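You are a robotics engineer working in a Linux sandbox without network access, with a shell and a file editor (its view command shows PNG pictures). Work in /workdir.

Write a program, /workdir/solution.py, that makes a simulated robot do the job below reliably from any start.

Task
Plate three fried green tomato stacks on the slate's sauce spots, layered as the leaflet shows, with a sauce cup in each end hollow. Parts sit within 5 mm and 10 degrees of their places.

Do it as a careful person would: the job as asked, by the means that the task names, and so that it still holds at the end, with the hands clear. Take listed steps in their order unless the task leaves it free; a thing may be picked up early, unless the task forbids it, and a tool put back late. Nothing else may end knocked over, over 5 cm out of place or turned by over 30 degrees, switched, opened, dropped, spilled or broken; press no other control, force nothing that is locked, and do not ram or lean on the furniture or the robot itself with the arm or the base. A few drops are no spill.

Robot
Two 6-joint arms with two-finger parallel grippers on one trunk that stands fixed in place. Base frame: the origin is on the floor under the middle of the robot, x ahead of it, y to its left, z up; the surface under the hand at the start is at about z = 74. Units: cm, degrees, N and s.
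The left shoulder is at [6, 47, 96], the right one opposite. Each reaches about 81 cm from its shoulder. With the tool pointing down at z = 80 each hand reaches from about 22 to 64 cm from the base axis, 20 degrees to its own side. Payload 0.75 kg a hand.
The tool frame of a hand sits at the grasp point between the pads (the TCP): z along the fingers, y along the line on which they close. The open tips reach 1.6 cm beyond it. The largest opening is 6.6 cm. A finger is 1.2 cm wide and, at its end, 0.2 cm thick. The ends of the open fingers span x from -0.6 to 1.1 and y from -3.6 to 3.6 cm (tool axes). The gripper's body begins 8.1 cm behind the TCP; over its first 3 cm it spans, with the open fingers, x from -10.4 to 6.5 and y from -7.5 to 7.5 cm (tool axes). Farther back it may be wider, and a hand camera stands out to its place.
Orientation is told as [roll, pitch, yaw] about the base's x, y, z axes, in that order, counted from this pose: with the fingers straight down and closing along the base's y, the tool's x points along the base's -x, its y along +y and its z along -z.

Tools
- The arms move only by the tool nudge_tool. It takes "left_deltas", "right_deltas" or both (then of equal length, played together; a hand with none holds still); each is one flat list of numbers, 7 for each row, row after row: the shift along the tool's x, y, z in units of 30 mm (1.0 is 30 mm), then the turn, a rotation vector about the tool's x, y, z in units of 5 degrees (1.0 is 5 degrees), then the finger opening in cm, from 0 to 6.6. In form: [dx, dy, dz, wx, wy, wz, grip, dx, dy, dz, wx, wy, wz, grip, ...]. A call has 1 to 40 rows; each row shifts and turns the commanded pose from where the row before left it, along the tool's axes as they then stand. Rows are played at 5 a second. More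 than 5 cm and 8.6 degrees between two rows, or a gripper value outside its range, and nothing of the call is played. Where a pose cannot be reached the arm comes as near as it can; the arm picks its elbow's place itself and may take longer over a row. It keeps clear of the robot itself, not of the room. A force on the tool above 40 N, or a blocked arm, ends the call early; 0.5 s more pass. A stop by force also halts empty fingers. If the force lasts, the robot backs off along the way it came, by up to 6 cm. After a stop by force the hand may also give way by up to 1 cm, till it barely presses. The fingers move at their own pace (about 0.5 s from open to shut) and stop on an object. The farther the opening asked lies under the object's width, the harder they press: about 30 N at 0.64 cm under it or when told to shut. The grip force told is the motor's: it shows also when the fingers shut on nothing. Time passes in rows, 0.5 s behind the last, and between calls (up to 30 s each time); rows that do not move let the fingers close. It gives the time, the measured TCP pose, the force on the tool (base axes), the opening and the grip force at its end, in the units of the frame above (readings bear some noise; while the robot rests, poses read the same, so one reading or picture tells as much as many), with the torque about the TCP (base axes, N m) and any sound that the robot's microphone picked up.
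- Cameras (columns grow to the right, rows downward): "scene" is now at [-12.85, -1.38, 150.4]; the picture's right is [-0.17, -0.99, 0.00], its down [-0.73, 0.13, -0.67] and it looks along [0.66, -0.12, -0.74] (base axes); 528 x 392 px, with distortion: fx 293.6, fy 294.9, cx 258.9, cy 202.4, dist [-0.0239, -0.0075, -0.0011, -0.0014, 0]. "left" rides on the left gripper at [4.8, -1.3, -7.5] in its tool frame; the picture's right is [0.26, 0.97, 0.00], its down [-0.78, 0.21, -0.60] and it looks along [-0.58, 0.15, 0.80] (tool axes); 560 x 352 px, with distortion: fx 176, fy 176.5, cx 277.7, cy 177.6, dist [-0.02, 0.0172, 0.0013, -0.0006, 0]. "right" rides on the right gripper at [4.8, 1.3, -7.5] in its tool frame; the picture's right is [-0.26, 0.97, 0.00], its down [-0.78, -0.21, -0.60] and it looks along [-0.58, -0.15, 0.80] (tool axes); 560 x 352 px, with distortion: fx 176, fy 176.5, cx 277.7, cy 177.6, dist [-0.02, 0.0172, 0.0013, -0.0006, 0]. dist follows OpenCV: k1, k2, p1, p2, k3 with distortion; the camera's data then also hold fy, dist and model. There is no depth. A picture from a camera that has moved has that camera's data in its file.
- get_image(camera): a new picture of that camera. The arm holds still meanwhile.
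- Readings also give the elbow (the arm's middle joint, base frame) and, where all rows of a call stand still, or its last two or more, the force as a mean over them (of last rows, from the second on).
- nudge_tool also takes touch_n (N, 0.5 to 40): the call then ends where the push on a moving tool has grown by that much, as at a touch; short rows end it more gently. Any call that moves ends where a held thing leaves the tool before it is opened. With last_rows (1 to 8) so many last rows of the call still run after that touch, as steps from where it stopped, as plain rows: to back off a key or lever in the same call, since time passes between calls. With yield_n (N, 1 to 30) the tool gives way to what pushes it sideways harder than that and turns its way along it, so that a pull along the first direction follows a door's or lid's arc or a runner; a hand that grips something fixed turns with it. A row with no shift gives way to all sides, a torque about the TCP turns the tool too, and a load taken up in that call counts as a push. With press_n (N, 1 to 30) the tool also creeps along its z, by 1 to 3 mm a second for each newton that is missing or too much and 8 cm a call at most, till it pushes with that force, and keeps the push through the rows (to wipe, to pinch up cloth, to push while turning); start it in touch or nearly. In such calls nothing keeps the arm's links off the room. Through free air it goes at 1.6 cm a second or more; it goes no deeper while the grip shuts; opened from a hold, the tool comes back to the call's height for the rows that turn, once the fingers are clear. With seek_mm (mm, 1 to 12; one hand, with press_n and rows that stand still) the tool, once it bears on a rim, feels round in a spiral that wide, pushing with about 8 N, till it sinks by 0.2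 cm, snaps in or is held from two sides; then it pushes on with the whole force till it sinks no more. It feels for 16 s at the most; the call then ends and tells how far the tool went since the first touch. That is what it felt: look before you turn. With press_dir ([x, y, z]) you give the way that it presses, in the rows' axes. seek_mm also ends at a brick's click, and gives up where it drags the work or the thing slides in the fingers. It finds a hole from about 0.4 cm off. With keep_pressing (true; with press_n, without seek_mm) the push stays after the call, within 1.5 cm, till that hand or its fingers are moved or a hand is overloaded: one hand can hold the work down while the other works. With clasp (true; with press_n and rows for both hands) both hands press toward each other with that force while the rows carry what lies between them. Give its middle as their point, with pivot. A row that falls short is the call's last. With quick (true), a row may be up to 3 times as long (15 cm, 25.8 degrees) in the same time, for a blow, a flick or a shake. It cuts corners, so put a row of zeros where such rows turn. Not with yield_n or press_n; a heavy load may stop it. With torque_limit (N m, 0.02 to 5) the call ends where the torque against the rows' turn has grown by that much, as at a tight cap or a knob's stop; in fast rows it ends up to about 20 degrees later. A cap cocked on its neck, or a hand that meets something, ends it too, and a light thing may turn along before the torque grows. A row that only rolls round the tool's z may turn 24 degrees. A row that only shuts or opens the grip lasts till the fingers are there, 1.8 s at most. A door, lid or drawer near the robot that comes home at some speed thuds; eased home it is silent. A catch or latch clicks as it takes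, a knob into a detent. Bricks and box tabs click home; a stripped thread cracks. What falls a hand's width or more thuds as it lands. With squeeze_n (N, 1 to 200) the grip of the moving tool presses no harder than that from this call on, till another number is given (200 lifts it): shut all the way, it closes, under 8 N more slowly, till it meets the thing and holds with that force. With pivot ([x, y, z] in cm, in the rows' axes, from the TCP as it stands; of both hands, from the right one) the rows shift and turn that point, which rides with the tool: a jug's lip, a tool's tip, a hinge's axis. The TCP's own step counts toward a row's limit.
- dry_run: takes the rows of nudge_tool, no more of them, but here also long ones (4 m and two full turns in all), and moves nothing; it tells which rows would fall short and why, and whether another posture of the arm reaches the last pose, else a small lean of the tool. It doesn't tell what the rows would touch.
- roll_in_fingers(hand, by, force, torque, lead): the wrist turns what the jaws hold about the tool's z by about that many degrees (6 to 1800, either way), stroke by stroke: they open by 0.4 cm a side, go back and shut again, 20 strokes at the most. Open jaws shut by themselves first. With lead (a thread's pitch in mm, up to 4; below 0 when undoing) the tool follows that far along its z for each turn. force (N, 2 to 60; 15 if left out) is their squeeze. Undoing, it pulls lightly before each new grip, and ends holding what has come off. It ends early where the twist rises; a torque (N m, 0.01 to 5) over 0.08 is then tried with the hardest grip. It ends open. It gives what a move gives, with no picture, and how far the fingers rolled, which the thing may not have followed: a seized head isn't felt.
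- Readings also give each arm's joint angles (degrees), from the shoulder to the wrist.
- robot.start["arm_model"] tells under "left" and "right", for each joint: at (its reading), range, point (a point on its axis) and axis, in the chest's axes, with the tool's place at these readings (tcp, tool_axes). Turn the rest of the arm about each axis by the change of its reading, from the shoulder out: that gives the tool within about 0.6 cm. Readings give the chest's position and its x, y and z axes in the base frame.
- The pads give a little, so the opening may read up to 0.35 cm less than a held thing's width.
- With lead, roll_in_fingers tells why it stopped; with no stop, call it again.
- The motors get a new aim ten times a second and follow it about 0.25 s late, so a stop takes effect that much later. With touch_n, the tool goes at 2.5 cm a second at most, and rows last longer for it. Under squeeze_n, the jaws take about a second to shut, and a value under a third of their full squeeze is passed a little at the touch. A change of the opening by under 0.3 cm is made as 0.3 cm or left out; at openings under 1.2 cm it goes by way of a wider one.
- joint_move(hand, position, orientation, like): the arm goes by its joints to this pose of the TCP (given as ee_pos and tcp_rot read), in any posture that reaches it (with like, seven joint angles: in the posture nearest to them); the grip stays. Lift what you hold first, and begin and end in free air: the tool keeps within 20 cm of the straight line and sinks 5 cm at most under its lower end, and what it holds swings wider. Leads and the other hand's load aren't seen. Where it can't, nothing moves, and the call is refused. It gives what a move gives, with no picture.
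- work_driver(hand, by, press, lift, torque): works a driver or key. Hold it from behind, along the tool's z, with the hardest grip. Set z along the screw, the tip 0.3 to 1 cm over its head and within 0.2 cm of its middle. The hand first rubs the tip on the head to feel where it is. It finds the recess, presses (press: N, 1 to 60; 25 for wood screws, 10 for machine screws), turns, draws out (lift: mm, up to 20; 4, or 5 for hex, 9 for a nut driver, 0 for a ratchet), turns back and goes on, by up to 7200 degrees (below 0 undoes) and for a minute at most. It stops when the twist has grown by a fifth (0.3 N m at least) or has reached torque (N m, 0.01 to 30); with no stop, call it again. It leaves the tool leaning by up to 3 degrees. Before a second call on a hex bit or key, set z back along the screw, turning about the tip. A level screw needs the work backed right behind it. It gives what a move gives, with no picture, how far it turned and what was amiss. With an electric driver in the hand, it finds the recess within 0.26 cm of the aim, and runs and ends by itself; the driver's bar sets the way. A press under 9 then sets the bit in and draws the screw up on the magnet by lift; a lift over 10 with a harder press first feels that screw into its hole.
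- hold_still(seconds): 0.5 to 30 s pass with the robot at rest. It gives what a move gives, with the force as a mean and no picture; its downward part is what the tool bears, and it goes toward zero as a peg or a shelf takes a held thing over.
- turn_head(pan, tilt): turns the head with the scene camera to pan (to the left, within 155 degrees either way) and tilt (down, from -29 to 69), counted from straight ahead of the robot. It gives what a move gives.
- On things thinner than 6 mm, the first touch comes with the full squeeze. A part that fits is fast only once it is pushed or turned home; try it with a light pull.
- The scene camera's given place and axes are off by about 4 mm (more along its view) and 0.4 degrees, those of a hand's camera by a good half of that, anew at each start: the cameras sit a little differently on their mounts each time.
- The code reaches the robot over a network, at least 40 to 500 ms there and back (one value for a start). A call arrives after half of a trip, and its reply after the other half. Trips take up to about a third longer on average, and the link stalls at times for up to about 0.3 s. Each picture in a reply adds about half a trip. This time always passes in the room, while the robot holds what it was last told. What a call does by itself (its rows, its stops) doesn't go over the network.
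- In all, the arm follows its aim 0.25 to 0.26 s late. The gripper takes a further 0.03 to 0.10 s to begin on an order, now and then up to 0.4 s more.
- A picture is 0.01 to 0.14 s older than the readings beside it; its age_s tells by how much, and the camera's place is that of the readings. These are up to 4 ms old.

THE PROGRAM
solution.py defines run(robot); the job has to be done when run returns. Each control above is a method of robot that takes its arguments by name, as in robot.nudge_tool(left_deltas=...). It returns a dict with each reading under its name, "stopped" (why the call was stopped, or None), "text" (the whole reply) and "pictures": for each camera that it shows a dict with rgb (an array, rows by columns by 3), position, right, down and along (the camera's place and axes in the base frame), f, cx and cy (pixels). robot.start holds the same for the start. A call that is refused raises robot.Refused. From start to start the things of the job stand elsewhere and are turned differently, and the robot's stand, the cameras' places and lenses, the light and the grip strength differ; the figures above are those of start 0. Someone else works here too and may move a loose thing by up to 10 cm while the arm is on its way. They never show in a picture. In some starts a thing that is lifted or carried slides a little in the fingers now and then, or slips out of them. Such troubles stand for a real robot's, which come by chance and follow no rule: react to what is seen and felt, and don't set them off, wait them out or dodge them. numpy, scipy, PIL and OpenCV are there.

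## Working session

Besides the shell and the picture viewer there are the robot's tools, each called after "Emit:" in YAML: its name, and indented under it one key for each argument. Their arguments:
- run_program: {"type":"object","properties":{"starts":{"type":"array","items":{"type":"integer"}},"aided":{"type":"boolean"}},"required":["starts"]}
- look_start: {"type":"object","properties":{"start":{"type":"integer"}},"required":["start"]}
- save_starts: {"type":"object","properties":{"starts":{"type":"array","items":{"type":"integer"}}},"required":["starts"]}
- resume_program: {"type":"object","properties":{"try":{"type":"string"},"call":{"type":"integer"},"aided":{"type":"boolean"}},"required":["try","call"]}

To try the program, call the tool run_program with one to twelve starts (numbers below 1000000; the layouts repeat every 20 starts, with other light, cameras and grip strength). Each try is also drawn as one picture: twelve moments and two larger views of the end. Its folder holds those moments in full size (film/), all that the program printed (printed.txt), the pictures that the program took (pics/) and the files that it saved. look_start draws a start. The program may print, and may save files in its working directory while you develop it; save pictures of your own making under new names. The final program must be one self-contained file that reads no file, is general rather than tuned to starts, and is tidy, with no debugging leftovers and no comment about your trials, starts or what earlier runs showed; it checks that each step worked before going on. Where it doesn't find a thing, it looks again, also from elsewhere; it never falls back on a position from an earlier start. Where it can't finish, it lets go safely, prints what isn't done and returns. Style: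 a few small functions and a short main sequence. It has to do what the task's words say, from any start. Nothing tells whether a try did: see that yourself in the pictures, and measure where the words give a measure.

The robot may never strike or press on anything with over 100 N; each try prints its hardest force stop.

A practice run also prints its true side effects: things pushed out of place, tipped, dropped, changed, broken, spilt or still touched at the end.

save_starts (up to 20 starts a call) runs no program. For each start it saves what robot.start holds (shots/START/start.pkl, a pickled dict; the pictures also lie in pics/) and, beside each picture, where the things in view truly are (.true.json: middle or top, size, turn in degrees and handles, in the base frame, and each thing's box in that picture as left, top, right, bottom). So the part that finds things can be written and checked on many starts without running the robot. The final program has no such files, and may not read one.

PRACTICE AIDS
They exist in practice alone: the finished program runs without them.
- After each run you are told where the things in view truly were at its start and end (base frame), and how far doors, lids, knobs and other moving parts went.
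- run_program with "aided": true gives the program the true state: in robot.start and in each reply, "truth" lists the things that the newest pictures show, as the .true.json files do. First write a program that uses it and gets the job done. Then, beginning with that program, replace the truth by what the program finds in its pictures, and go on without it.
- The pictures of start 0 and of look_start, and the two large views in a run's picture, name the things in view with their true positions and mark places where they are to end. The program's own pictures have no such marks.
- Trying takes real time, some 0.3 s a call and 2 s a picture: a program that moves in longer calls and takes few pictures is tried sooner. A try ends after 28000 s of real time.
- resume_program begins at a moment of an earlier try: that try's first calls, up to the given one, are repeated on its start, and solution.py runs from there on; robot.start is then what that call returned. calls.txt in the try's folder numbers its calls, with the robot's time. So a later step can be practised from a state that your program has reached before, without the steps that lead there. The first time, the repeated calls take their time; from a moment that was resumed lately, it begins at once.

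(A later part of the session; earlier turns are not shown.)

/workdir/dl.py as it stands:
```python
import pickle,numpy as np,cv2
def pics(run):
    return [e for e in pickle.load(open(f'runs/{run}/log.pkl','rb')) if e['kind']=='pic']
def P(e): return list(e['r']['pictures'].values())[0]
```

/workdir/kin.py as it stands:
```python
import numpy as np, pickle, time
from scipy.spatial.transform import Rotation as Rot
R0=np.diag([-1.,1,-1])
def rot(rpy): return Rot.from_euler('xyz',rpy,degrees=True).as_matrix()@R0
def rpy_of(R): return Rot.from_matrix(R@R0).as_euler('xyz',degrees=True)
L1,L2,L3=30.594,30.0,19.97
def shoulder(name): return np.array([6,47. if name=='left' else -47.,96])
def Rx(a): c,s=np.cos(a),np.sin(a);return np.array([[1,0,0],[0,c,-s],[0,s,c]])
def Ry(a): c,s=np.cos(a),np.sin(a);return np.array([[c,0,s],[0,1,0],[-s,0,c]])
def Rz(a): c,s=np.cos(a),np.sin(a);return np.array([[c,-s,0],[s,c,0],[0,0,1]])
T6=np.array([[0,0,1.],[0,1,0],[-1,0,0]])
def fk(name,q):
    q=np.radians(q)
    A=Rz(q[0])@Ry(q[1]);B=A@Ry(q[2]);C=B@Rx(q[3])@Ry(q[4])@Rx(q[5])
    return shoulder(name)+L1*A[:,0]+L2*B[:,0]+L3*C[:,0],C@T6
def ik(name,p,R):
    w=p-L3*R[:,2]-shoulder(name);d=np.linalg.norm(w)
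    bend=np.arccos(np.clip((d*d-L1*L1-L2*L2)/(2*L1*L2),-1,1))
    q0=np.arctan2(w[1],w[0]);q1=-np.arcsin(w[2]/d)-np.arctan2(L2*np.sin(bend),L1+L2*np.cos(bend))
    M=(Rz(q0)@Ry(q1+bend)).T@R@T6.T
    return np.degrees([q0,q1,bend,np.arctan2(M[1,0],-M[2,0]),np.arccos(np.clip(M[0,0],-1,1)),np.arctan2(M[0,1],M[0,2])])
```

```bash
cd /workdir && cat vis.py ana.py sl.py
```

```text
import numpy as np, cv2
from collections import namedtuple
from scipy.spatial.transform import Rotation
UP=np.array([0,0,1.])
Kind=namedtuple('Kind','radius height edge foot')
KINDS={'fried':Kind(2.77,1.36,0,2.71),'mozzarella':Kind(2.46,1.1,0,2.45),'ham':Kind(2.56,1.1,0,2.48),'red':Kind(2.67,1.1,0,2.59),
 'pimento':Kind(2.46,1.08,0,2.35),'pickle':Kind(1.54,1.0,0,1.49),'yellow':Kind(1.45,1.74,1.45,1.45),'pink':Kind(2.82,3.3,0,2.42),'white':Kind(2.82,3.3,0,2.42)}
def unit(v): return v/np.linalg.norm(v,axis=-1,keepdims=True)
def turn(rv): return Rotation.from_rotvec(rv).as_matrix()
def sample(image,uv):
    flat=uv.reshape(-1,2).astype(np.float32);n=len(flat)
    flat=np.resize(flat,(-(-n//1024),1024,2))
    out=cv2.remap(image,flat,None,cv2.INTER_LINEAR,borderMode=cv2.BORDER_REPLICATE)
    return out.reshape(-1,*image.shape[2:])[:n].reshape(uv.shape[:-1]+image.shape[2:])
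class View:
    def __init__(s,pic,origin=None,axes=None):
        s.pic=pic;s.rgb=pic['rgb']
        s.origin=np.array(pic['position'] if origin is None else origin,float)
        s.axes=np.array([pic['right'],pic['down'],pic['along']] if axes is None else axes,float)
        s.lab=cv2.cvtColor(s.rgb.astype(np.float32)/255,cv2.COLOR_RGB2Lab)
        s.clear=np.zeros(s.rgb.shape[:2],np.float32);s.clear[4:-4,4:-4]=1
        s._slopes={}
    def project(s,X):
        c=(X-s.origin)@s.axes.T;p=s.pic;z=np.maximum(c[...,2],0.1)
        x=c[...,0]/z;y=c[...,1]/z;k1,k2,p1,p2,k3=p['dist'];r=np.minimum(x*x+y*y,4);g=1+r*(k1+r*(k2+r*k3))
        return np.stack([p['cx']+p['f']*(x*g+2*p1*x*y+p2*(r+2*x*x)),p['cy']+p['fy']*(y*g+p1*(r+2*y*y)+2*p2*x*y)],-1)
    def normals(s,X,T):
        uv=s.project(X);t=unit(s.project(X+0.01*T)-uv+1e-12)
        return uv,np.stack([t[...,1],-t[...,0]],-1)
    def slope(s,uv,n,blur):
        if blur not in s._slopes:
            g=cv2.GaussianBlur(s.lab,(0,0),blur)
            s._slopes[blur]=[cv2.Sobel(g,cv2.CV_32F,dx,1-dx,ksize=1)/2 for dx in (1,0)]
        gx,gy=s._slopes[blur]
        return sample(gx,uv)*n[...,:1]+sample(gy,uv)*n[...,1:]
    def edges(s,X,T,reach):
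        uv,n=s.normals(X,T);t=n[:,::-1]*[1,-1];steps=np.arange(-reach-.5,reach+.6,.5)
        q=uv[:,None]+n[:,None]*steps[:,None]
        g=np.linalg.norm(sum(s.slope(q+k*t[:,None],n[:,None],0.8) for k in (-2,-1,0,1,2))/5,axis=-1)
        peak=(g[:,1:-1]>=g[:,2:])&(g[:,1:-1]>g[:,:-2])
        score=peak*g[:,1:-1]*np.exp(-.5*(steps[1:-1]/reach)**2)
        k=score.argmax(1)+1;i=np.arange(len(k));a,b,c=g[i,k-1],g[i,k],g[i,k+1]
        off=steps[k]+.25*(a-c)/np.minimum(a-2*b+c,-1e-6)*(score.max(1)>0)
        found=uv+n*off[:,None]
        w=(score.max(1)>0)*np.clip((b-0.7)/4,0,1)*(sample(s.clear,found)>.99)
        return off,w,uv,n
    def search(s,X,T,shifts,blur):
        uv,n=s.normals(X,T);ok=sample(s.clear,uv)>.5
        uv=s.project(X[None]+shifts[:,None])
        g=np.linalg.norm(s.slope(uv,n,blur),axis=-1)*blur
        c=sample(s.clear,uv)
        return ((g/(g+3))*c).sum(1)/np.maximum(c.sum(1),.6*len(X))
def outline(kind,base,eye,axis=UP,n=48):
    a=np.linspace(0,2*np.pi,n,endpoint=False)[:,None]
    e1=unit(np.cross([0.3,1,0.1],axis));out=np.cos(a)*e1+np.sin(a)*np.cross(axis,e1);T=np.cross(axis,out)
    core=base+out*(kind.radius-kind.edge)+axis*(kind.height-kind.edge)
    v=eye-core;facing=(v*out).sum(1,keepdims=True);near=facing[:,0]>0
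    far=core+kind.edge*unit(out*(v@axis)[:,None]-axis*facing)
    X=np.where(near[:,None],core+kind.edge*(out+axis)*.7,far);part=near*1
    foot=base+out*kind.foot+axis*0.05
    if kind.edge>1: return np.where(near[:,None],foot,far),T,near*2
    low=facing[:,0]>0.15*(v@axis)+(kind.radius-kind.foot)/kind.height*(v@axis)
    return np.vstack([X,foot[low]]),np.vstack([T,T[low]]),np.r_[part,np.full(low.sum(),2)]
def hidden(X,eye,solids,margin=0.15):
    h=np.zeros(len(X),bool)
    for kind,b in solids:
        d=eye-X;lo=np.maximum((b[2]-X[:,2])/d[:,2],0);hi=(b[2]+kind.height+margin-X[:,2])/d[:,2]
        t=np.clip(((b-X)[:,:2]*d[:,:2]).sum(1)/(d[:,:2]**2).sum(1),lo,np.maximum(hi,lo))
        h|=(hi>margin*1.5/d[:,2])&(np.linalg.norm((X+t[:,None]*d-b)[:,:2],axis=1)<kind.radius+margin)
    return h
def grid(*spans):
    return np.stack(np.meshgrid(*[np.arange(-round(r/st),round(r/st)+1)*st for r,st in spans]),-1).reshape(-1,len(spans))
FINGER=np.array([[-.05,0,1.6],[.9,0,1.6],[.8,.2,1.7],[1.75,2.15,-2.9],[2.6,.6,-5.2],[2.6,2.6,-5.2],[-2.6,.6,-5.3],[-2.6,2.6,-5.3],[2,.7,-5.8]])
def mask_fingers(view,p,R,width):
    m=np.zeros(view.clear.shape,np.uint8)
    for side in (1,-1):
        uv=view.project(p+((FINGER+[0,width/2,0])*[1,side,1])@R.T)
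        uv=np.vstack([uv,[[280+side*700,350],[uv[6,0],400]]])
        cv2.fillConvexPoly(m,cv2.convexHull(np.int32(np.round(uv))),1)
    view.clear[cv2.dilate(m,np.ones((7,7),np.uint8))>0]=0
def locate(view,kind,base,span,depth=1.0):
    X,T,_=outline(kind,base,view.origin);ray=unit(base-view.origin)
    for sp,dp,st,blur in ((span,depth,.15,2.0),(.2,.4,.05,1.0)):
        g=grid((sp,st),(sp,st),(dp,st*2));sh=g*[1,1,0]+g[:,2:]*ray
        sc=view.search(X,T,sh,blur);base=base+sh[sc.argmax()]
        X,T,_=outline(kind,base,view.origin)
    return base,sc.max()
def rows(view,X,T,reach):
    off,w,uv,n=view.edges(X,T,reach)
    g=np.stack([((view.project(X+1e-3*e)-uv)*n).sum(1)/1e-3 for e in np.eye(3)],1)
    return g,off,w
from dl import *
from kin import *
from vis import *
import fing2,fing
np.set_printoptions(precision=2,suppress=True,linewidth=200)
G,_=pickle.load(open('fing.pkl','rb'))
def calib(n,p):
    m=fing2.coarse(p,n,G,6.6)[0]
    for reach in (4,2,2):
        q,nn,ok=fing2.measure(p,n,m,G,6.6,reach)
        m=fing.least_squares(lambda m:np.r_[m[:3]/.3,m[3:]/.25,(((fing.proj(p,fing2.cam(n,m,fing2.pts(G,6.6)[0]))-q)*nn).sum(1)/.4)[ok]],m,loss='cauchy').x
    o,A=fing.mount(n);return o+m[:3],A@Rot.from_rotvec(np.radians(m[3:])).as_matrix()
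def mkview(e,mounts):
    n=e['arm'];p=P(e);R=rot(e['last'][n+'_tcp_rot']);t=np.array(e['last'][n+'_ee_pos'])
    o0,A0=fing.mount(n);Ap=np.array([p['right'],p['down'],p['along']]);R=Rot.from_matrix(Ap.T@A0).as_matrix();t=p['position']-R@o0
    o,A=mounts[n];v=View(p,t+R@o,A@R.T);mask_fingers(v,t,R,e['last'][n+'_width']);return v,t,R
def truth(L):
    T=[(t['name'].split()[0],np.array([*t['centre'][:2],t['foot_top_z'][0]])) for t in L[0]['r']['truth']]
    F=sorted([b for n,b in T if n=='fried'],key=lambda b:b[0]);a=sorted(F[:2],key=lambda b:b[1]);d=unit(np.mean(F[:2],0)-np.mean(F[4:],0))
    return [x for x in T if x[0]!='slate']+[('pink',a[0]+6.8*d),('white',a[1]+6.8*d)]
def show(v,cs,s=2):
    im=cv2.resize(v.rgb[:,:,::-1],None,fx=s,fy=s,interpolation=cv2.INTER_CUBIC);im[cv2.resize(v.clear,None,fx=s,fy=s)<.5]//=2
    for X in cs:
        for u in v.project(X): 
            if abs(u).max()<2000:cv2.circle(im,tuple(np.int32(((u+.5)*s-.5)*16)),10,(0,255,0),-1,cv2.LINE_AA,4)
    return im
def fit(v,t,things,sig=.05):
    found=[]
    for n,b in things:
        X,T,_=outline(KINDS[n],b,v.origin)
        if (sample(v.clear,v.project(X))>.5).mean()<.5 or np.linalg.norm(b-t)>22:continue
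        f,sc=locate(v,KINDS[n],b,2.4,1.6)
        if sc>.55:found.append([n,b,f,sc])
    if not found:return None
    N=len(found);x=np.zeros(6+3*N);o0,A0=v.origin.copy(),v.axes.copy();cur=[f[2].copy() for f in found]
    piv=t.copy();first=True;stats=[]
    for reach in (2,2,2,2,2,2):
        H=np.zeros((6+3*N,)*2);rhs=np.zeros(6+3*N);stats=[]
        for i,(n,b,f,sc) in enumerate(found):
            X,T,part=outline(KINDS[n],cur[i],v.origin);g,off,w=rows(v,X,T,reach)
            w=w*~hidden(X,v.origin,[(KINDS[found[j][0]],cur[j]) for j in range(N) if j!=i])/(1+(off/.7)**2)/1.0
            J=np.zeros((len(X),6+3*N));J[:,:3]=-g;J[:,3:6]=-np.cross(X-piv,g);J[:,6+3*i:9+3*i]=g
            H+=J.T@(J*w[:,None]);rhs+=J.T@(w*off);stats.append((n,X,part,g,off,w,cur[i].copy()))
            k=slice(6+3*i,9+3*i);W=np.diag(1/np.array([sig,sig,.03])**2) if n not in('pink','white') else np.diag(1/np.array([1,1,.3])**2);H[k,k]+=W;rhs[k]+=W@(b-cur[i])
        W=np.diag(1/np.array([1,1,1,.1,.1,.1])**2);H[:6,:6]+=W;rhs[:6]-=W@x[:6]
        d=np.linalg.solve(H,rhs);x+=d;Q=turn(d[3:6])
        v.origin=piv+d[:3]+Q@(v.origin-piv);v.axes=v.axes@Q.T;piv=piv+d[:3]
        for i in range(N):cur[i]=cur[i]+d[6+3*i:9+3*i]
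    C=np.sqrt(np.diag(np.linalg.inv(H)))
    return piv-t,np.degrees(Rot.from_matrix(v.axes.T@A0).as_rotvec()),C,stats,found
if __name__=='__main__':
  ims=[];allst=[]
  for run in ['006_start0','006_start9','006_start11','006_start8']:
    L=pics(run);T=truth(L);mounts={n:calib(n,P([e for e in L[1:] if e['arm']==n][0])) for n in ('left','right')};print(run)
    for i,e in enumerate(L[1:]):
        if e['tag'].split()[0] in('hollow','spot') or 'grip' in e['tag']:continue
        v,t,R=mkview(e,mounts);r=fit(v,t,T)
        if r is None:print(i,e['tag'],'none');continue
        q=ik(e['arm'],t,R);Rt=turn(np.radians(r[1]))@R
        print(f"{i:2d} {e['tag']:11s}",r[0],r[1],'tool',R.T@r[1],'sd',np.degrees(r[2][3:6]),len(r[4]),'dq',ik(e['arm'],t+r[0],Rt)-q)
        if run=='006_start9':ims.append(show(v,[s[1] for s in r[3]],1.5)[:330,150:700])
        allst+=[(s,v.origin) for s in r[3]]
  pickle.dump(allst,open('st.pkl','wb'))
  ims=ims[1::2][:9];cv2.imwrite('v/z.png',np.vstack([np.hstack(ims[k:k+3]) for k in (0,3,6)]))
from ana import *
from scipy.optimize import least_squares
ERR={('006_start0','left'):[.5,-1,-1.1],('006_start0','right'):[-.5,1.2,-.3],('006_start9','left'):[-.8,1.6,1],('006_start9','right'):[-2.9,.6,2.6],('006_start11','left'):[-1.4,0,3.6],('006_start11','right'):[-1,1.2,-.7],('006_start8','left'):[-1,2.4,2.6],('006_start8','right'):[-.3,-2.2,7.1]}
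NF=12
# params: top z, half len, half wid, hollow u, hollow r, spot spacing, spot z, foot inset, r0, fourier
S0=np.r_[75.4,22,6.8,18,2.6,9.6,75.45,0,3.8,np.zeros(2*NF)]
def model(S,M,c,eye):
    X=[];T=[];tag=[];e=M.T@(eye-c)
    for ax,half,oth in ((0,S[1],S[2]),(1,S[2],S[1])):
        for sg in (1,-1):
            t=np.linspace(-1,1,(50 if ax==0 else 12)+1)[1:-1]*half
            p=np.zeros((len(t),3));p[:,ax]=t;p[:,1-ax]=sg*oth;p[:,2]=S[0]
            if e[1-ax]*sg>(22 if ax else 6.8)+2:
                X.append(p.copy());T.append(np.tile(np.eye(3)[ax],(len(t),1)));tag+=[4]*len(t);p[:,2]=74;p[:,1-ax]=sg*(oth-S[7]);tag+=[1]*len(t)
            else:tag+=[0]*len(t)
            X.append(p);T.append(np.tile(np.eye(3)[ax],(len(t),1)))
    a=np.linspace(0,2*np.pi,72,endpoint=False);o=np.c_[np.cos(a),np.sin(a),0*a];tt=np.cross(UP,o)
    for sg in (1,-1):X.append(o[::2]*S[4]+[sg*S[3],0,S[0]]);T.append(tt[::2]);tag+=[2]*36
    k=np.arange(1,NF+1)[:,None];r=S[8]+S[9:9+NF]@np.cos(k*a)+S[9+NF:]@np.sin(k*a);P_=o*r[:,None]
    for sg in (1,0,-1):X.append(P_+[sg*S[5],0,S[6]]);T.append(np.roll(P_,-1,0)-np.roll(P_,1,0));tag+=[3]*72
    return np.vstack(X)@M.T+c,unit(np.vstack(T))@M.T,np.array(tag)
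def slate(L):
    t=[t for t in L[0]['r']['truth'] if 'slate' in t['name']][0];return Rz(np.radians(t['yaw'])),np.r_[t['centre'][:2],0]
def views():
  for run in ['006_start0','006_start9','006_start11','006_start8']:
    L=pics(run);M,c=slate(L);mounts={n:calib(n,P([e for e in L[1:] if e['arm']==n][0])) for n in ('left','right')}
    for i,e in enumerate(L[1:]):
        if not(e['tag'].split()[0] in('hollow','spot') or 'grip' in e['tag']):continue
        v,t,R=mkview(e,mounts);Q=turn(np.radians(R@ERR[run,e['arm']]));v.origin=t+Q@(v.origin-t);v.axes=v.axes@Q.T
        yield run,i,e,v,t,R,M,c,Q
def fitv(v,t,M,c,S,reaches):
    for reach in reaches:
        X,T,tag=model(S,M,c,v.origin);g,off,w=rows(v,X,T,reach);w=w/(1+(off/(reach*.35))**2)*(np.linalg.norm(X-t,axis=1)<28)*np.where(tag==2,.3,1)*np.where(tag==4,.2,1)
        J=np.c_[-g,-np.cross(X-t,g)];H=J.T@(J*w[:,None])+np.diag([1,1,1,300,300,300]);d=np.linalg.solve(H,J.T@(w*off));Q=turn(d[3:])
        v.origin=t+d[:3]+Q@(v.origin-t);v.axes=v.axes@Q.T;t=t+d[:3]
    return t,(X,tag,g,off,w,J)
if __name__=='__main__':
  V=list(views());S=S0.copy();ts=[x[4].copy() for x in V];A0=[x[3].axes@x[8] for x in V]
  for it,reaches in enumerate([(12,10,8,6,4),(5,4,3),(3,3),(2,2),(2,2)]):
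    Hs=np.eye(len(S))*10;bs=np.zeros(len(S));Hs[1,1]=Hs[2,2]=1e3
    for j,(run,i,e,v,t,R,M,c,Q) in enumerate(V):
        ts[j],(X,tag,g,off,w,J)=fitv(v,ts[j],M,c,S,reaches)
        X0=model(S,M,c,v.origin)[0]
        if len(X0)!=len(X):continue
        D=np.stack([((model(S+1e-3*q,M,c,v.origin)[0]-X0)*g).sum(1)/1e-3 for q in np.eye(len(S))],1)
        H=J.T@(J*w[:,None])+np.diag([20,20,40,0,0,0]);B=D.T@(J*w[:,None]);K=B@np.linalg.inv(H)
        Hs+=D.T@(D*w[:,None])-K@B.T;bs+=D.T@(w*off)-K@(J.T@(w*off)+np.r_[np.array([20,20,40])*(t-ts[j]),0,0,0])
    S=S+np.linalg.solve(Hs,bs);np.set_printoptions(precision=3);print(S[:9])
  print(S[9:9+NF],S[9+NF:],np.sqrt(np.diag(np.linalg.inv(Hs)))[:9]);pickle.dump(S,open('S.pkl','wb'))
  np.set_printoptions(precision=1);ims=[];last=None
  for j,(run,i,e,v,t,R,M,c,Q) in enumerate(V):
      rv=np.degrees(Rot.from_matrix(v.axes.T@A0[j]).as_rotvec())
      if j%2 and 'grip' not in e['tag']:print(run[4:],e['arm'][0],e['tag'],(ts[j]-t)*10,R.T@rv,ERR[run,e['arm']])
      if run=='006_start9' and i in (8,10,13,27,28,30):ims.append(show(v,[model(S,M,c,v.origin)[0]],1.5)[:330])
  cv2.imwrite('v/z.png',np.vstack([np.hstack(ims[k:k+2]) for k in (0,2,4)]))
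```

View /workdir/start0/pics/000_scene.png

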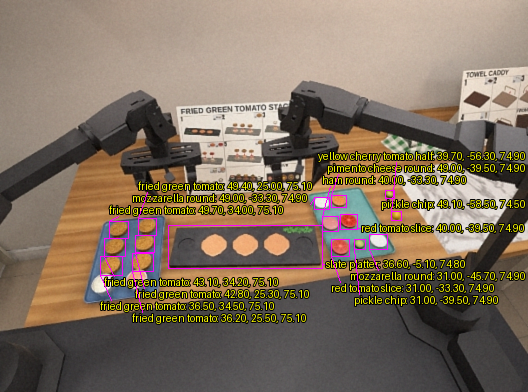

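```bash
cd /workdir && cat fing.py fing2.py rect.py dl.py sheet.py common.py e2.py; ls runs runs/006_start0 | head -40; python3 -c "
import json;d=json.load(open('shots/0/pics/000_scene.true.json'));print(json.dumps(d)[:1800])"
```

```text
from dl import *
from kin import *
from scipy.optimize import least_squares
from scipy.sparse import lil_matrix
np.set_printoptions(precision=3,suppress=True,linewidth=200)
def proj(p,c):
    x=c[...,0]/c[...,2];y=c[...,1]/c[...,2];k1,k2,p1,p2,k3=p['dist'];r=x*x+y*y;s=1+r*(k1+r*(k2+r*k3))
    return np.stack([p['cx']+p['f']*(x*s+2*p1*x*y+p2*(r+2*x*x)),p['cy']+p['fy']*(y*s+p1*(r+2*y*y)+2*p2*x*y)],-1)
def samp(im,uv):
    sh=uv.shape[:-1];uv=uv.reshape(-1,uv.shape[-2],2).astype(np.float32)
    o=cv2.remap(im,uv[...,0],uv[...,1],cv2.INTER_LINEAR,borderMode=cv2.BORDER_REPLICATE)
    return o.reshape(sh+im.shape[2:])
def mount(n):
    s=1 if n=='right' else -1
    al=np.array([-0.5775,-0.1532*s,0.802]);ri=np.array([-0.2564*s,0.9666,0]);al/=np.linalg.norm(al);ri-=al*(ri@al);ri/=np.linalg.norm(ri)
    return np.array([4.765,1.26*s,-7.49]),np.array([ri,np.cross(al,ri),al])
def backp(p,n,uv,y):
    o,A=mount(n);K=np.array([[p['f'],0,p['cx']],[0,p['fy'],p['cy']],[0,0,1]])
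    d=np.r_[cv2.undistortPoints(np.array([[uv]],float),K,p['dist']).ravel(),1]@A
    return o+d*(y-o[1])/d[1]
if __name__=='__main__':
    B=pics('006_start9')[1:];p=P(B[23])
    for a,b in [((218,153),(331,124)),((225,166),(332,140)),((196,310),(415,297)),((86,311),(500,262)),((127,325),(470,292)),((156,336),(451,312)),((60,262),(502,203)),((140,210),(405,154))]:
        print(backp(p,'right',a,-3.3),backp(p,'right',b,3.3))
from fing import *
# segments: (x,dy,z)->(x,dy,z) of the finger at +y ; sign says on which side the finger lies
G0=np.array([[[0.7,0.2,1.6],[2.3,1.2,-3.0]],[[0.65,0,1.7],[-0.4,0,1.7]],[[-0.35,0,1.7],[-1.2,0,-5.0]],[[1.9,0,-5.75],[0.6,0,-5.75]]],float)
NP=[14,4,16,6]
def pts(G,w):
    out=[];dirs=[]
    for s in (1,-1):
        for g,k in zip(G,NP):
            t=np.linspace(.12,.88,k)[:,None] if k>4 else np.linspace(.25,.75,k)[:,None]
            X=g[0]+t*(g[1]-g[0]);X=(X+[0,w/2,0])*[1,s,1];out.append(X);dirs.append(np.tile((g[1]-g[0])*[1,s,1],(k,1)))
    return np.vstack(out),np.vstack(dirs)
SG=np.concatenate([np.repeat(np.array([1,-1,-1,-1])*s,NP) for s in (1,-1)])
def cam(n,m,X):
    o,A=mount(n);return (X-o-m[:3])@(Rot.from_rotvec(np.radians(m[3:])).as_matrix()@A.T)
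def normals(p,n,m,X,D):
    uv=proj(p,cam(n,m,X));t=proj(p,cam(n,m,X+.01*D))-uv;t/=np.linalg.norm(t,axis=1)[:,None]
    return uv,np.c_[t[:,1],-t[:,0]]*SG[:,None]
def gray(p): return cv2.GaussianBlur(np.sqrt(p['rgb'].astype(np.float32).max(2)),(0,0),.6)
def measure(p,n,m,G,w,reach):
    X,D=pts(G,w);uv,nn=normals(p,n,m,X,D);o=np.arange(-reach,reach+.01,.25)
    g=cv2.GaussianBlur(p['rgb'].astype(np.float32).mean(2),(0,0),.5)
    q=uv[:,None]+nn[:,None]*o[None,:,None]
    a=samp(g,q+nn[:,None]);b=samp(g,q-nn[:,None]);sc=(a-b)*(samp(g,q-2.5*nn[:,None])<75)
    k=sc.argmax(1);ok=(sc.max(1)>20)&(k>0)&(k<len(o)-1)
    return uv+nn*o[k][:,None],nn,ok
def coarse(p,n,G,w):
    X,D=pts(G,w);g=cv2.GaussianBlur(np.minimum(p['rgb'].astype(np.float32).max(2),110),(0,0),1.5)
    uv,nn=normals(p,n,np.zeros(6),X,D);o,A=mount(n)
    r=np.arange(-.9,.91,.075);T=np.stack(np.meshgrid(r,r,r),-1).reshape(-1,3)
    uv=proj(p,(X[None]-o-T[:,None])@A.T)
    sc=(samp(g,uv+2.5*nn)-samp(g,uv-2.5*nn)).mean(1);return np.r_[T[sc.argmax()],0,0,0],sc.max()
def draw(p,n,m,G,w):
    im=cv2.resize(p['rgb'][:,:,::-1],None,fx=2,fy=2);X,D=pts(G,w);uv,nn=normals(p,n,m,X,D)
    for a,b in zip(uv,nn): cv2.line(im,tuple(np.int32(a*2+.5)),tuple(np.int32((a+3*b)*2+.5)),(0,255,0))
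    return im
if __name__=='__main__':
    sets=[]
    for run in ['006_start9','006_start0','006_start11','006_start8']:
        B=pics(run)[1:];sets.append(('right',[(P(B[i]),B[i]['last']['right_width']) for i in (23,25,-3,-2)]))
    ims=[]
    for n,ps in sets:
        m,s=coarse(ps[0][0],n,G0,6.6);print(m,s);ims.append(draw(ps[0][0],n,m,G0,6.6)[180:])
    cv2.imwrite('v/z.png',np.vstack(ims[:2]))
from fing import *
import json
def top(p,o,A,x0,x1,y0,y1,z,res):
    X,Y=np.meshgrid(np.arange(x1,x0,-res),np.arange(y1,y0,-res),indexing='ij')
    c=(np.stack([X,Y,X*0+z],-1)-o)@A.T
    return samp(p['rgb'],proj(p,c))
out=[]
for run in ['006_start9','006_start11','006_start0']:
    e=pics(run)[0];p=P(e);A=np.array([p['right'],p['down'],p['along']])
    im=top(p,p['position'],A,20,65,-65,60,75.5,.1).copy()
    for t in e['r']['truth']:
        c=t['centre'];cv2.drawMarker(im,(int((60-c[1])*10),int((65-c[0])*10)),(0,0,0),0,8)
    out.append(im[:,:,::-1])
cv2.imwrite('v/z.png',np.vstack(out))
import pickle,numpy as np,cv2
def pics(run):
    return [e for e in pickle.load(open(f'runs/{run}/log.pkl','rb')) if e['kind']=='pic']
def P(e): return list(e['r']['pictures'].values())[0]
import pickle,sys,cv2,numpy as np
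L=[e for e in pickle.load(open(sys.argv[1]+'/log.pkl','rb')) if e['kind']=='pic' and 'scene' not in e['r']['pictures']]
idx=eval(sys.argv[2]) if len(sys.argv)>2 else range(len(L))
cols=int(sys.argv[3]) if len(sys.argv)>3 else 4
ims=[]
for i in idx:
    if i>=len(L):break
    e=L[i];im=list(e['r']['pictures'].values())[0]['rgb'][:,:,::-1].copy()
    cv2.putText(im,f"{i} {e['tag']}",(5,345),0,.6,(0,255,255),1);ims.append(im)
while len(ims)%cols:ims.append(ims[0]*0)
cv2.imwrite('v/sheet.png',np.vstack([np.hstack(ims[k:k+cols]) for k in range(0,len(ims),cols)]))
import numpy as np, cv2, pickle, json
from scipy.spatial.transform import Rotation as Rot
R0=np.diag([-1.,1,-1])
def rot(rpy): return Rot.from_euler('xyz',rpy,degrees=True).as_matrix()@R0
def K(p): return np.array([[p['f'],0,p['cx']],[0,p['fy'],p['cy']],[0,0,1.]])
def axes(p): return np.array([p['right'],p['down'],p['along']],float)
def ray(p,uv):
    uv=np.asarray(uv,float).reshape(-1,1,2)
    n=cv2.undistortPoints(uv,K(p),np.array(p['dist'],float)).reshape(-1,2)
    return np.c_[n,np.ones(len(n))]@axes(p)
def onplane(p,uv,z):
    d=ray(p,uv);o=np.array(p['position'],float)
    return o+d*((z-o[2])/d[:,2])[:,None]
def proj(p,X):
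    c=(np.asarray(X,float).reshape(-1,3)-p['position'])@axes(p).T
    return cv2.projectPoints(c,np.zeros(3),np.zeros(3),K(p),np.array(p['dist'],float))[0].reshape(-1,2)
def yaw_to(name,p):
    d=np.array(p[:2])-shoulder(name)[:2];return np.degrees(np.arctan2(d[1],d[0])),np.hypot(*d)
def hover(A,p,lean,hs,tag,yaw=None):
    y,d=yaw_to(A.name,p)
    if yaw is None:yaw=y
    while d-21*np.sin(np.radians(lean))>58.3:lean+=2
    if lean>30:return
    R=rot([0,-lean,yaw])
    A.go([A.p[0],A.p[1],90],A.R)
    A.go(np.array([p[0],p[1],90]),R)
    for h in hs:
        A.go(np.array(p)+[0,0,h]-1.6*R[:,2],R,step=2)
        A.look(tag=f'{tag} {lean} {h}')
def run(robot):
    L=Arm(robot,'left');R=Arm(robot,'right')
    R.go([30,-50,100],[0,0,0]);L.go([30,50,100],[0,0,0])
    robot.turn_head(pan=0,tilt=54)
    T=L.look('scene',tag='scene')['truth']
    g=lambda n:sorted([np.array(t['centre'])+[0,0,t['size'][2]/2] for t in T if t['name'].startswith(n)],key=lambda c:c[0])
    F=g('fried');sl=[t for t in T if t['name'].startswith('slate')][0]
    c=np.array(sl['centre']);c[2]=75.4;a=np.radians(sl['yaw']);u=np.array([np.cos(a),np.sin(a),0]);u*=np.sign(u[1])
    hover(L,F[5],0,[6,2],'fried');hover(L,F[2],20,[6,2],'fried')
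    hover(L,F[0]+[-6.4,0,2],0,[5,2],'cup');hover(L,F[1]+[-6.4,0,2],15,[5,2],'cup',yaw=0)
    hover(L,c+17*u,0,[8,3],'hollow');hover(L,c+8.3*u,0,[8,3],'spot');hover(L,c,15,[8,3],'spot')
    L.go([L.p[0],L.p[1],92],L.R);L.go([30,50,100],[0,0,0])
    for n,le in [('moz',0),('ham',15),('pim',0),('red',0),('pick',0),('yell',15)]:
        hover(R,g(n)[-1],le,[6,2],n,yaw=45)
    hover(R,c-17*u,10,[8,3],'hollow');hover(R,c-8.3*u,0,[8,3],'spot')
    R.go([R.p[0],R.p[1],92],R.R)
    for gr in [5.4,3,0]:
        R.go(R.p,R.R,g=gr,hold=2);R.look(tag=f'grip{gr}')
    save()
runs:
002_start1
003_start0
004_start0
005_start0
005_start5
006_start0
006_start11
006_start8
006_start9

runs/006_start0:
calls.txt
film
film.png
log.pkl
pics
printed.txt
solution.py
{"time_s": 0.0, "things": [{"name": "slate platter", "centre": [36.6, -5.1, 74.8], "size": [44.0, 13.6, 1.6], "yaw": 81.0, "tilt": 0, "foot_top_z": [74.0, 75.6], "box": [168, 225, 322, 268]}, {"name": "fried green tomato", "centre": [49.7, 34.0, 75.1], "size": [5.6, 5.6, 1.4], "yaw": -92.0, "tilt": 0, "foot_top_z": [74.4, 75.8], "box": [109, 221, 128, 238]}, {"name": "mozzarella round", "centre": [49.0, -33.3, 74.9], "size": [5.0, 5.0, 1.1], "yaw": -43.0, "tilt": 0, "foot_top_z": [74.4, 75.5], "box": [314, 197, 329, 209]}, {"name": "red tomato slice", "centre": [40.0, -39.5, 74.9], "size": [5.4, 5.4, 1.1], "yaw": 4.0, "tilt": 0, "foot_top_z": [74.4, 75.5], "box": [340, 214, 357, 229]}, {"name": "fried green tomato", "centre": [49.4, 25.0, 75.1], "size": [5.6, 5.6, 1.4], "yaw": 49.0, "tilt": 0, "foot_top_z": [74.4, 75.8], "box": [138, 218, 156, 235]}, {"name": "pickle chip", "centre": [49.1, -58.5, 74.5], "size": [3.2, 3.2, 1.0], "yaw": 12.0, "tilt": 0, "foot_top_z": [74.0, 75.0], "box": [385, 190, 394, 198]}, {"name": "fried green tomato",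 "centre": [43.1, 34.2, 75.1], "size": [5.6, 5.6, 1.4], "yaw": 143.0, "tilt": 0, "foot_top_z": [74.4, 75.8], "box": [104, 238, 125, 256]}, {"name": "ham round", "centre": [40.0, -33.3, 74.9], "size": [5.2, 5.2, 1.1], "yaw": -168.0, "tilt": 0, "foot_top_z": [74.4, 75.5], "box": [322, 216, 338, 231]}, {"name": "pimento cheese round", "centre": [49.0, -39.5, 74.9], "size": [5.0, 5.0, 1.1], "yaw": -121.0, "tilt": 0, "foot_top_z": [74.4, 75.5], "box": [331, 195, 346, 207]}, {"name": "fried green tomato", "centre": [42.8, 25.3, 75.1], "size": [5.6, 5.6, 1.4], "yaw": -76.0, "tilt": 0, "foot_top_z": [74.4, 75.8], "box": [135, 235, 154, 252]}, {"name": "yellow cherry tomato half", "centre": [39.7, -56.3, 74.9], "size": [3.0, 3.0, 1.7], "yaw": -
```

```bash
cd /workdir && python3 - <<'E'
from dl import *
import cv2,numpy as np
ims=[]
for r in ['006_start0','006_start9','006_start11','006_start8']:
    L=pics(r);ims.append(P(L[0])['rgb'][:,:,::-1])
cv2.imwrite('v/z.png',np.vstack([np.hstack(ims[:2]),np.hstack(ims[2:])]))
print(L[0]['r'].keys(),P(L[0]).keys());print([t['name'] for t in L[0]['r']['truth']]); print(L[0]['r']['truth'][0])
E
cat > lay.py <<'E'
import json,numpy as np
for s in range(20):
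    T={}
    for cam in ('scene','left','right'):
        d=json.load(open(f'shots/{s}/pics/000_{cam}.true.json'))
        d=d if isinstance(d,list) else d.get('things',d)
        for t in d:T[(t['name'],tuple(np.round(t['centre'][:2],1)))]=t
    sl=[t for t in T.values() if 'slate' in t['name']]
    print(s,[(t['centre'][:2],t['yaw']) for t in sl],' '.join(f"{k[0][:3]}({k[1][0]:.0f},{k[1][1]:.0f})" for k in sorted(T) if 'slate' not in k[0]))
E
python3 lay.py
```

```text
dict_keys(['stopped', 'text', 'taken', 'truth', 'pictures']) dict_keys(['position', 'right', 'down', 'along', 'f', 'cx', 'cy', 'fy', 'dist', 'model', 'age_s', 'rgb'])
['slate platter', 'fried green tomato', 'mozzarella round', 'red tomato slice', 'fried green tomato', 'pickle chip', 'fried green tomato', 'ham round', 'pimento cheese round', 'fried green tomato', 'yellow cherry tomato half', 'fried green tomato', 'mozzarella round', 'red tomato slice', 'fried green tomato', 'pickle chip']
{'name': 'slate platter', 'centre': [47.6, 4.7, 74.8], 'size': [44.0, 13.6, 1.6], 'yaw': -93.0, 'tilt': 0, 'foot_top_z': [74.0, 75.6]}
0 [([36.6, -5.1], 81.0)] fri(36,26) fri(36,34) fri(43,25) fri(43,34) fri(49,25) fri(50,34) ham(40,-33) moz(31,-46) moz(49,-33) pic(31,-40) pic(49,-58) pim(49,-40) red(31,-33) red(40,-40) yel(40,-56)
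1 [([41.5, 4.5], -91.0)] fri(39,34) fri(39,43) fri(45,34) fri(45,43) fri(52,34) fri(52,43) ham(40,-23) moz(31,-36) moz(49,-23) pic(31,-30) pic(50,-44) pim(49,-30) red(31,-23) red(40,-30) yel(41,-45)
2 [([37.8, 15.0], 81.0)] fri(37,45) fri(37,54) fri(43,45) fri(43,54) fri(50,45) fri(50,54) ham(40,-13) moz(31,-26) moz(49,-13) pic(31,-20) pic(52,-32) pim(49,-20) red(31,-13) red(40,-20) yel(42,-34)
3 [([42.1, 10.2], -79.0)] fri(42,40) fri(42,49) fri(48,40) fri(48,49) fri(55,40) fri(55,49) ham(45,-18) moz(36,-31) moz(54,-18) pic(36,-24) pic(44,-31) pim(54,-24) red(36,-18) red(45,-24) yel(54,-42)
4 [([46.6, 10.8], -91.0)] fri(41,41) fri(41,50) fri(48,41) fri(48,50) fri(54,41) fri(54,50) ham(45,-17) moz(36,-29) moz(54,-17) pic(36,-23) pic(51,-38) pim(54,-23) red(36,-17) red(45,-23) yel(40,-37)
5 [([50.2, -0.2], -93.0)] fri(42,30) fri(42,39) fri(48,30) fri(48,39) fri(55,30) fri(55,39) ham(45,-28) moz(36,-41) moz(54,-28) pic(36,-34) pic(52,-53) pim(54,-34) red(36,-28) red(45,-34) yel(45,-50)
6 [([50.5, 0.1], -90.0)] fri(42,31) fri(43,40) fri(49,31) fri(50,40) fri(55,30) fri(56,39) ham(45,-28) moz(36,-41) moz(54,-28) pic(36,-34) pic(52,-41) pim(54,-34) red(36,-28) red(45,-34) yel(55,-50)
7 [([42.5, 15.2], -94.0)] fri(38,45) fri(38,54) fri(45,45) fri(45,54) fri(51,45) fri(52,54) ham(40,-13) moz(31,-25) moz(49,-13) pic(31,-19) pic(51,-38) pim(49,-19) red(31,-13) red(40,-19) yel(41,-27)
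8 [([47.6, 4.7], -93.0)] fri(39,37) fri(40,46) fri(46,36) fri(47,45) fri(52,35) fri(54,44) ham(45,-24) moz(36,-36) moz(54,-24) pic(36,-30) pic(56,-48) pim(54,-30) red(36,-24) red(45,-30) yel(49,-54)
9 [([45.0, 5.2], -85.0)] fri(37,35) fri(37,44) fri(43,35) fri(43,44) fri(50,35) fri(50,44) ham(40,-23) moz(31,-35) moz(49,-23) pic(31,-29) pic(39,-47) pim(49,-29) red(31,-23) red(40,-29) yel(33,-46)
10 [([48.6, 5.5], -93.0)] fri(47,35) fri(47,44) fri(53,35) fri(53,44) fri(60,35) fri(60,44) ham(49,-23) moz(41,-36) moz(58,-23) pic(40,-29) pic(49,-47) pim(58,-29) red(40,-23) red(50,-29) yel(58,-44)
11 [([42.0, 0.3], -93.0)] fri(37,31) fri(37,40) fri(44,31) fri(44,40) fri(50,31) fri(50,40) ham(40,-28) moz(31,-41) moz(49,-28) pic(31,-34) pic(40,-49) pim(49,-34) red(31,-28) red(40,-34) yel(52,-48)
12 [([44.0, -4.7], -91.0)] fri(41,25) fri(42,34) fri(48,25) fri(48,34) fri(54,25) fri(55,34) ham(45,-33) moz(36,-46) moz(54,-33) pic(36,-40) pic(56,-58) pim(54,-40) red(36,-33) red(45,-40) yel(45,-61)
13 [([46.1, 9.5], -90.0)] fri(41,39) fri(41,48) fri(47,39) fri(48,48) fri(54,39) fri(54,48) ham(45,-18) moz(36,-31) moz(54,-18) pic(36,-24) pic(38,-42) pim(54,-24) red(36,-18) red(45,-24) yel(52,-41)
14 [([48.1, 0.4], -85.0)] fri(42,30) fri(42,39) fri(48,30) fri(48,39) fri(55,30) fri(55,39) ham(45,-29) moz(37,-42) moz(54,-29) pic(36,-36) pic(54,-54) pim(54,-35) red(36,-30) red(46,-36) yel(51,-59)
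15 [([45.9, 0.0], -87.0)] fri(40,31) fri(40,40) fri(46,31) fri(46,40) fri(53,31) fri(53,40) ham(40,-28) moz(31,-41) moz(49,-28) pic(31,-34) pic(46,-49) pim(49,-34) red(31,-28) red(40,-34) yel(44,-57)
16 [([44.9, 4.5], -86.0)] fri(38,37) fri(39,46) fri(44,36) fri(45,45) fri(51,35) fri(52,44) ham(40,-23) moz(31,-36) moz(49,-23) pic(31,-30) pic(51,-51) pim(49,-30) red(31,-23) red(40,-30) yel(46,-46)
17 [([44.5, 0.1], -90.0)] fri(40,39) fri(40,30) fri(46,39) fri(46,30) fri(53,39) fri(53,30) ham(46,-27) moz(38,-40) moz(55,-27) pic(38,-34) pic(42,-52) pim(56,-34) red(37,-27) red(46,-34) yel(56,-50)
18 [([34.2, 15.3], -98.0)] fri(37,45) fri(37,54) fri(43,45) fri(43,54) fri(50,45) fri(50,54) ham(40,-13) moz(31,-26) moz(49,-13) pic(31,-20) pic(47,-35) pim(49,-20) red(31,-13) red(40,-20) yel(40,-35)
19 [([45.6, 0.2], 85.0)] fri(42,31) fri(42,40) fri(48,30) fri(49,40) fri(55,30) fri(55,39) ham(44,-28) moz(35,-40) moz(53,-28) pic(35,-34) pic(57,-54) pim(53,-34) red(35,-28) red(44,-34) yel(45,-49)
```

View /workdir/v/z.png

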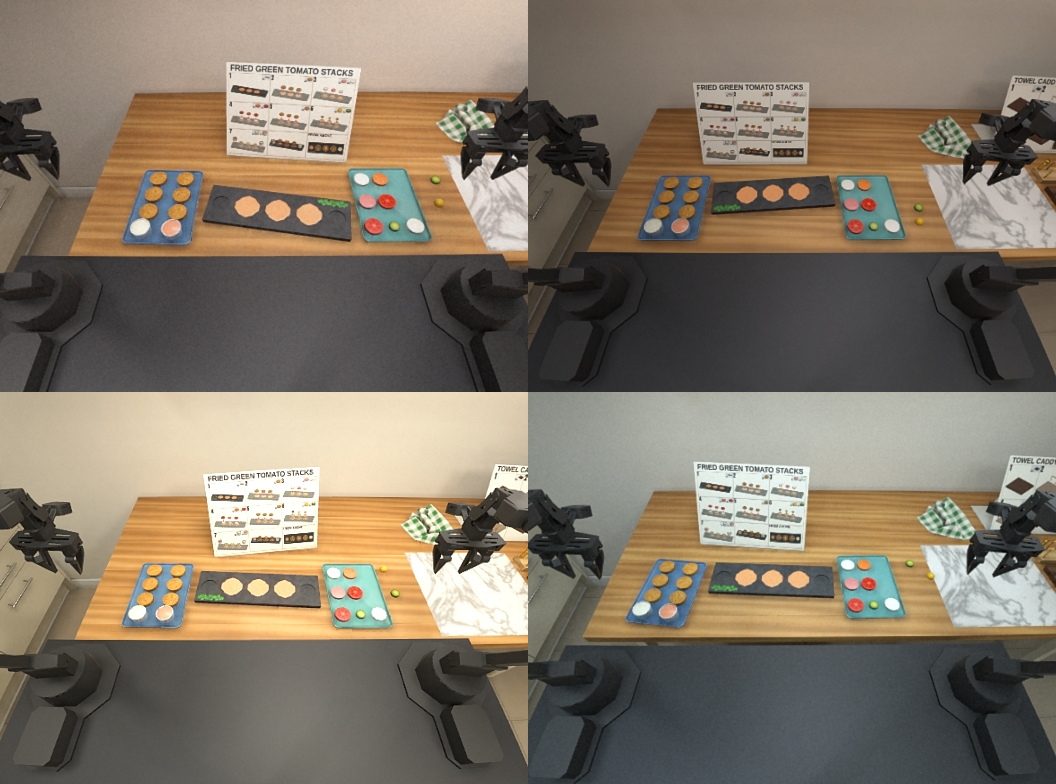

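```bash
cd /workdir && python3 sheet.py runs/006_start9 "[0,1,5,7,8,11,15,21,23,25,27,29]" 3 && ls runs/003_start0/pics runs/004_start0/pics
```

```text
runs/003_start0/pics:
000_left.json
000_left.png
000_right.json
000_right.png
000_scene.json
000_scene.png
003_scene.json
003_scene.png
005_right.json
005_right.png
008_right.json
008_right.png
010_right.json
010_right.png
012_right.json
012_right.png
014_right.json
014_right.png
017_right.json
017_right.png
019_right.json
019_right.png
021_right.json
021_right.png
023_right.json
023_right.png

runs/004_start0/pics:
000_left.json
000_left.png
000_right.json
000_right.png
000_scene.json
000_scene.png
005_right.json
005_right.png
007_right.json
007_right.png
009_right.json
009_right.png
011_right.json
011_right.png
014_right.json
014_right.png
016_right.json
016_right.png
021_left.json
021_left.png
023_left.json
023_left.png
025_left.json
025_left.png
```

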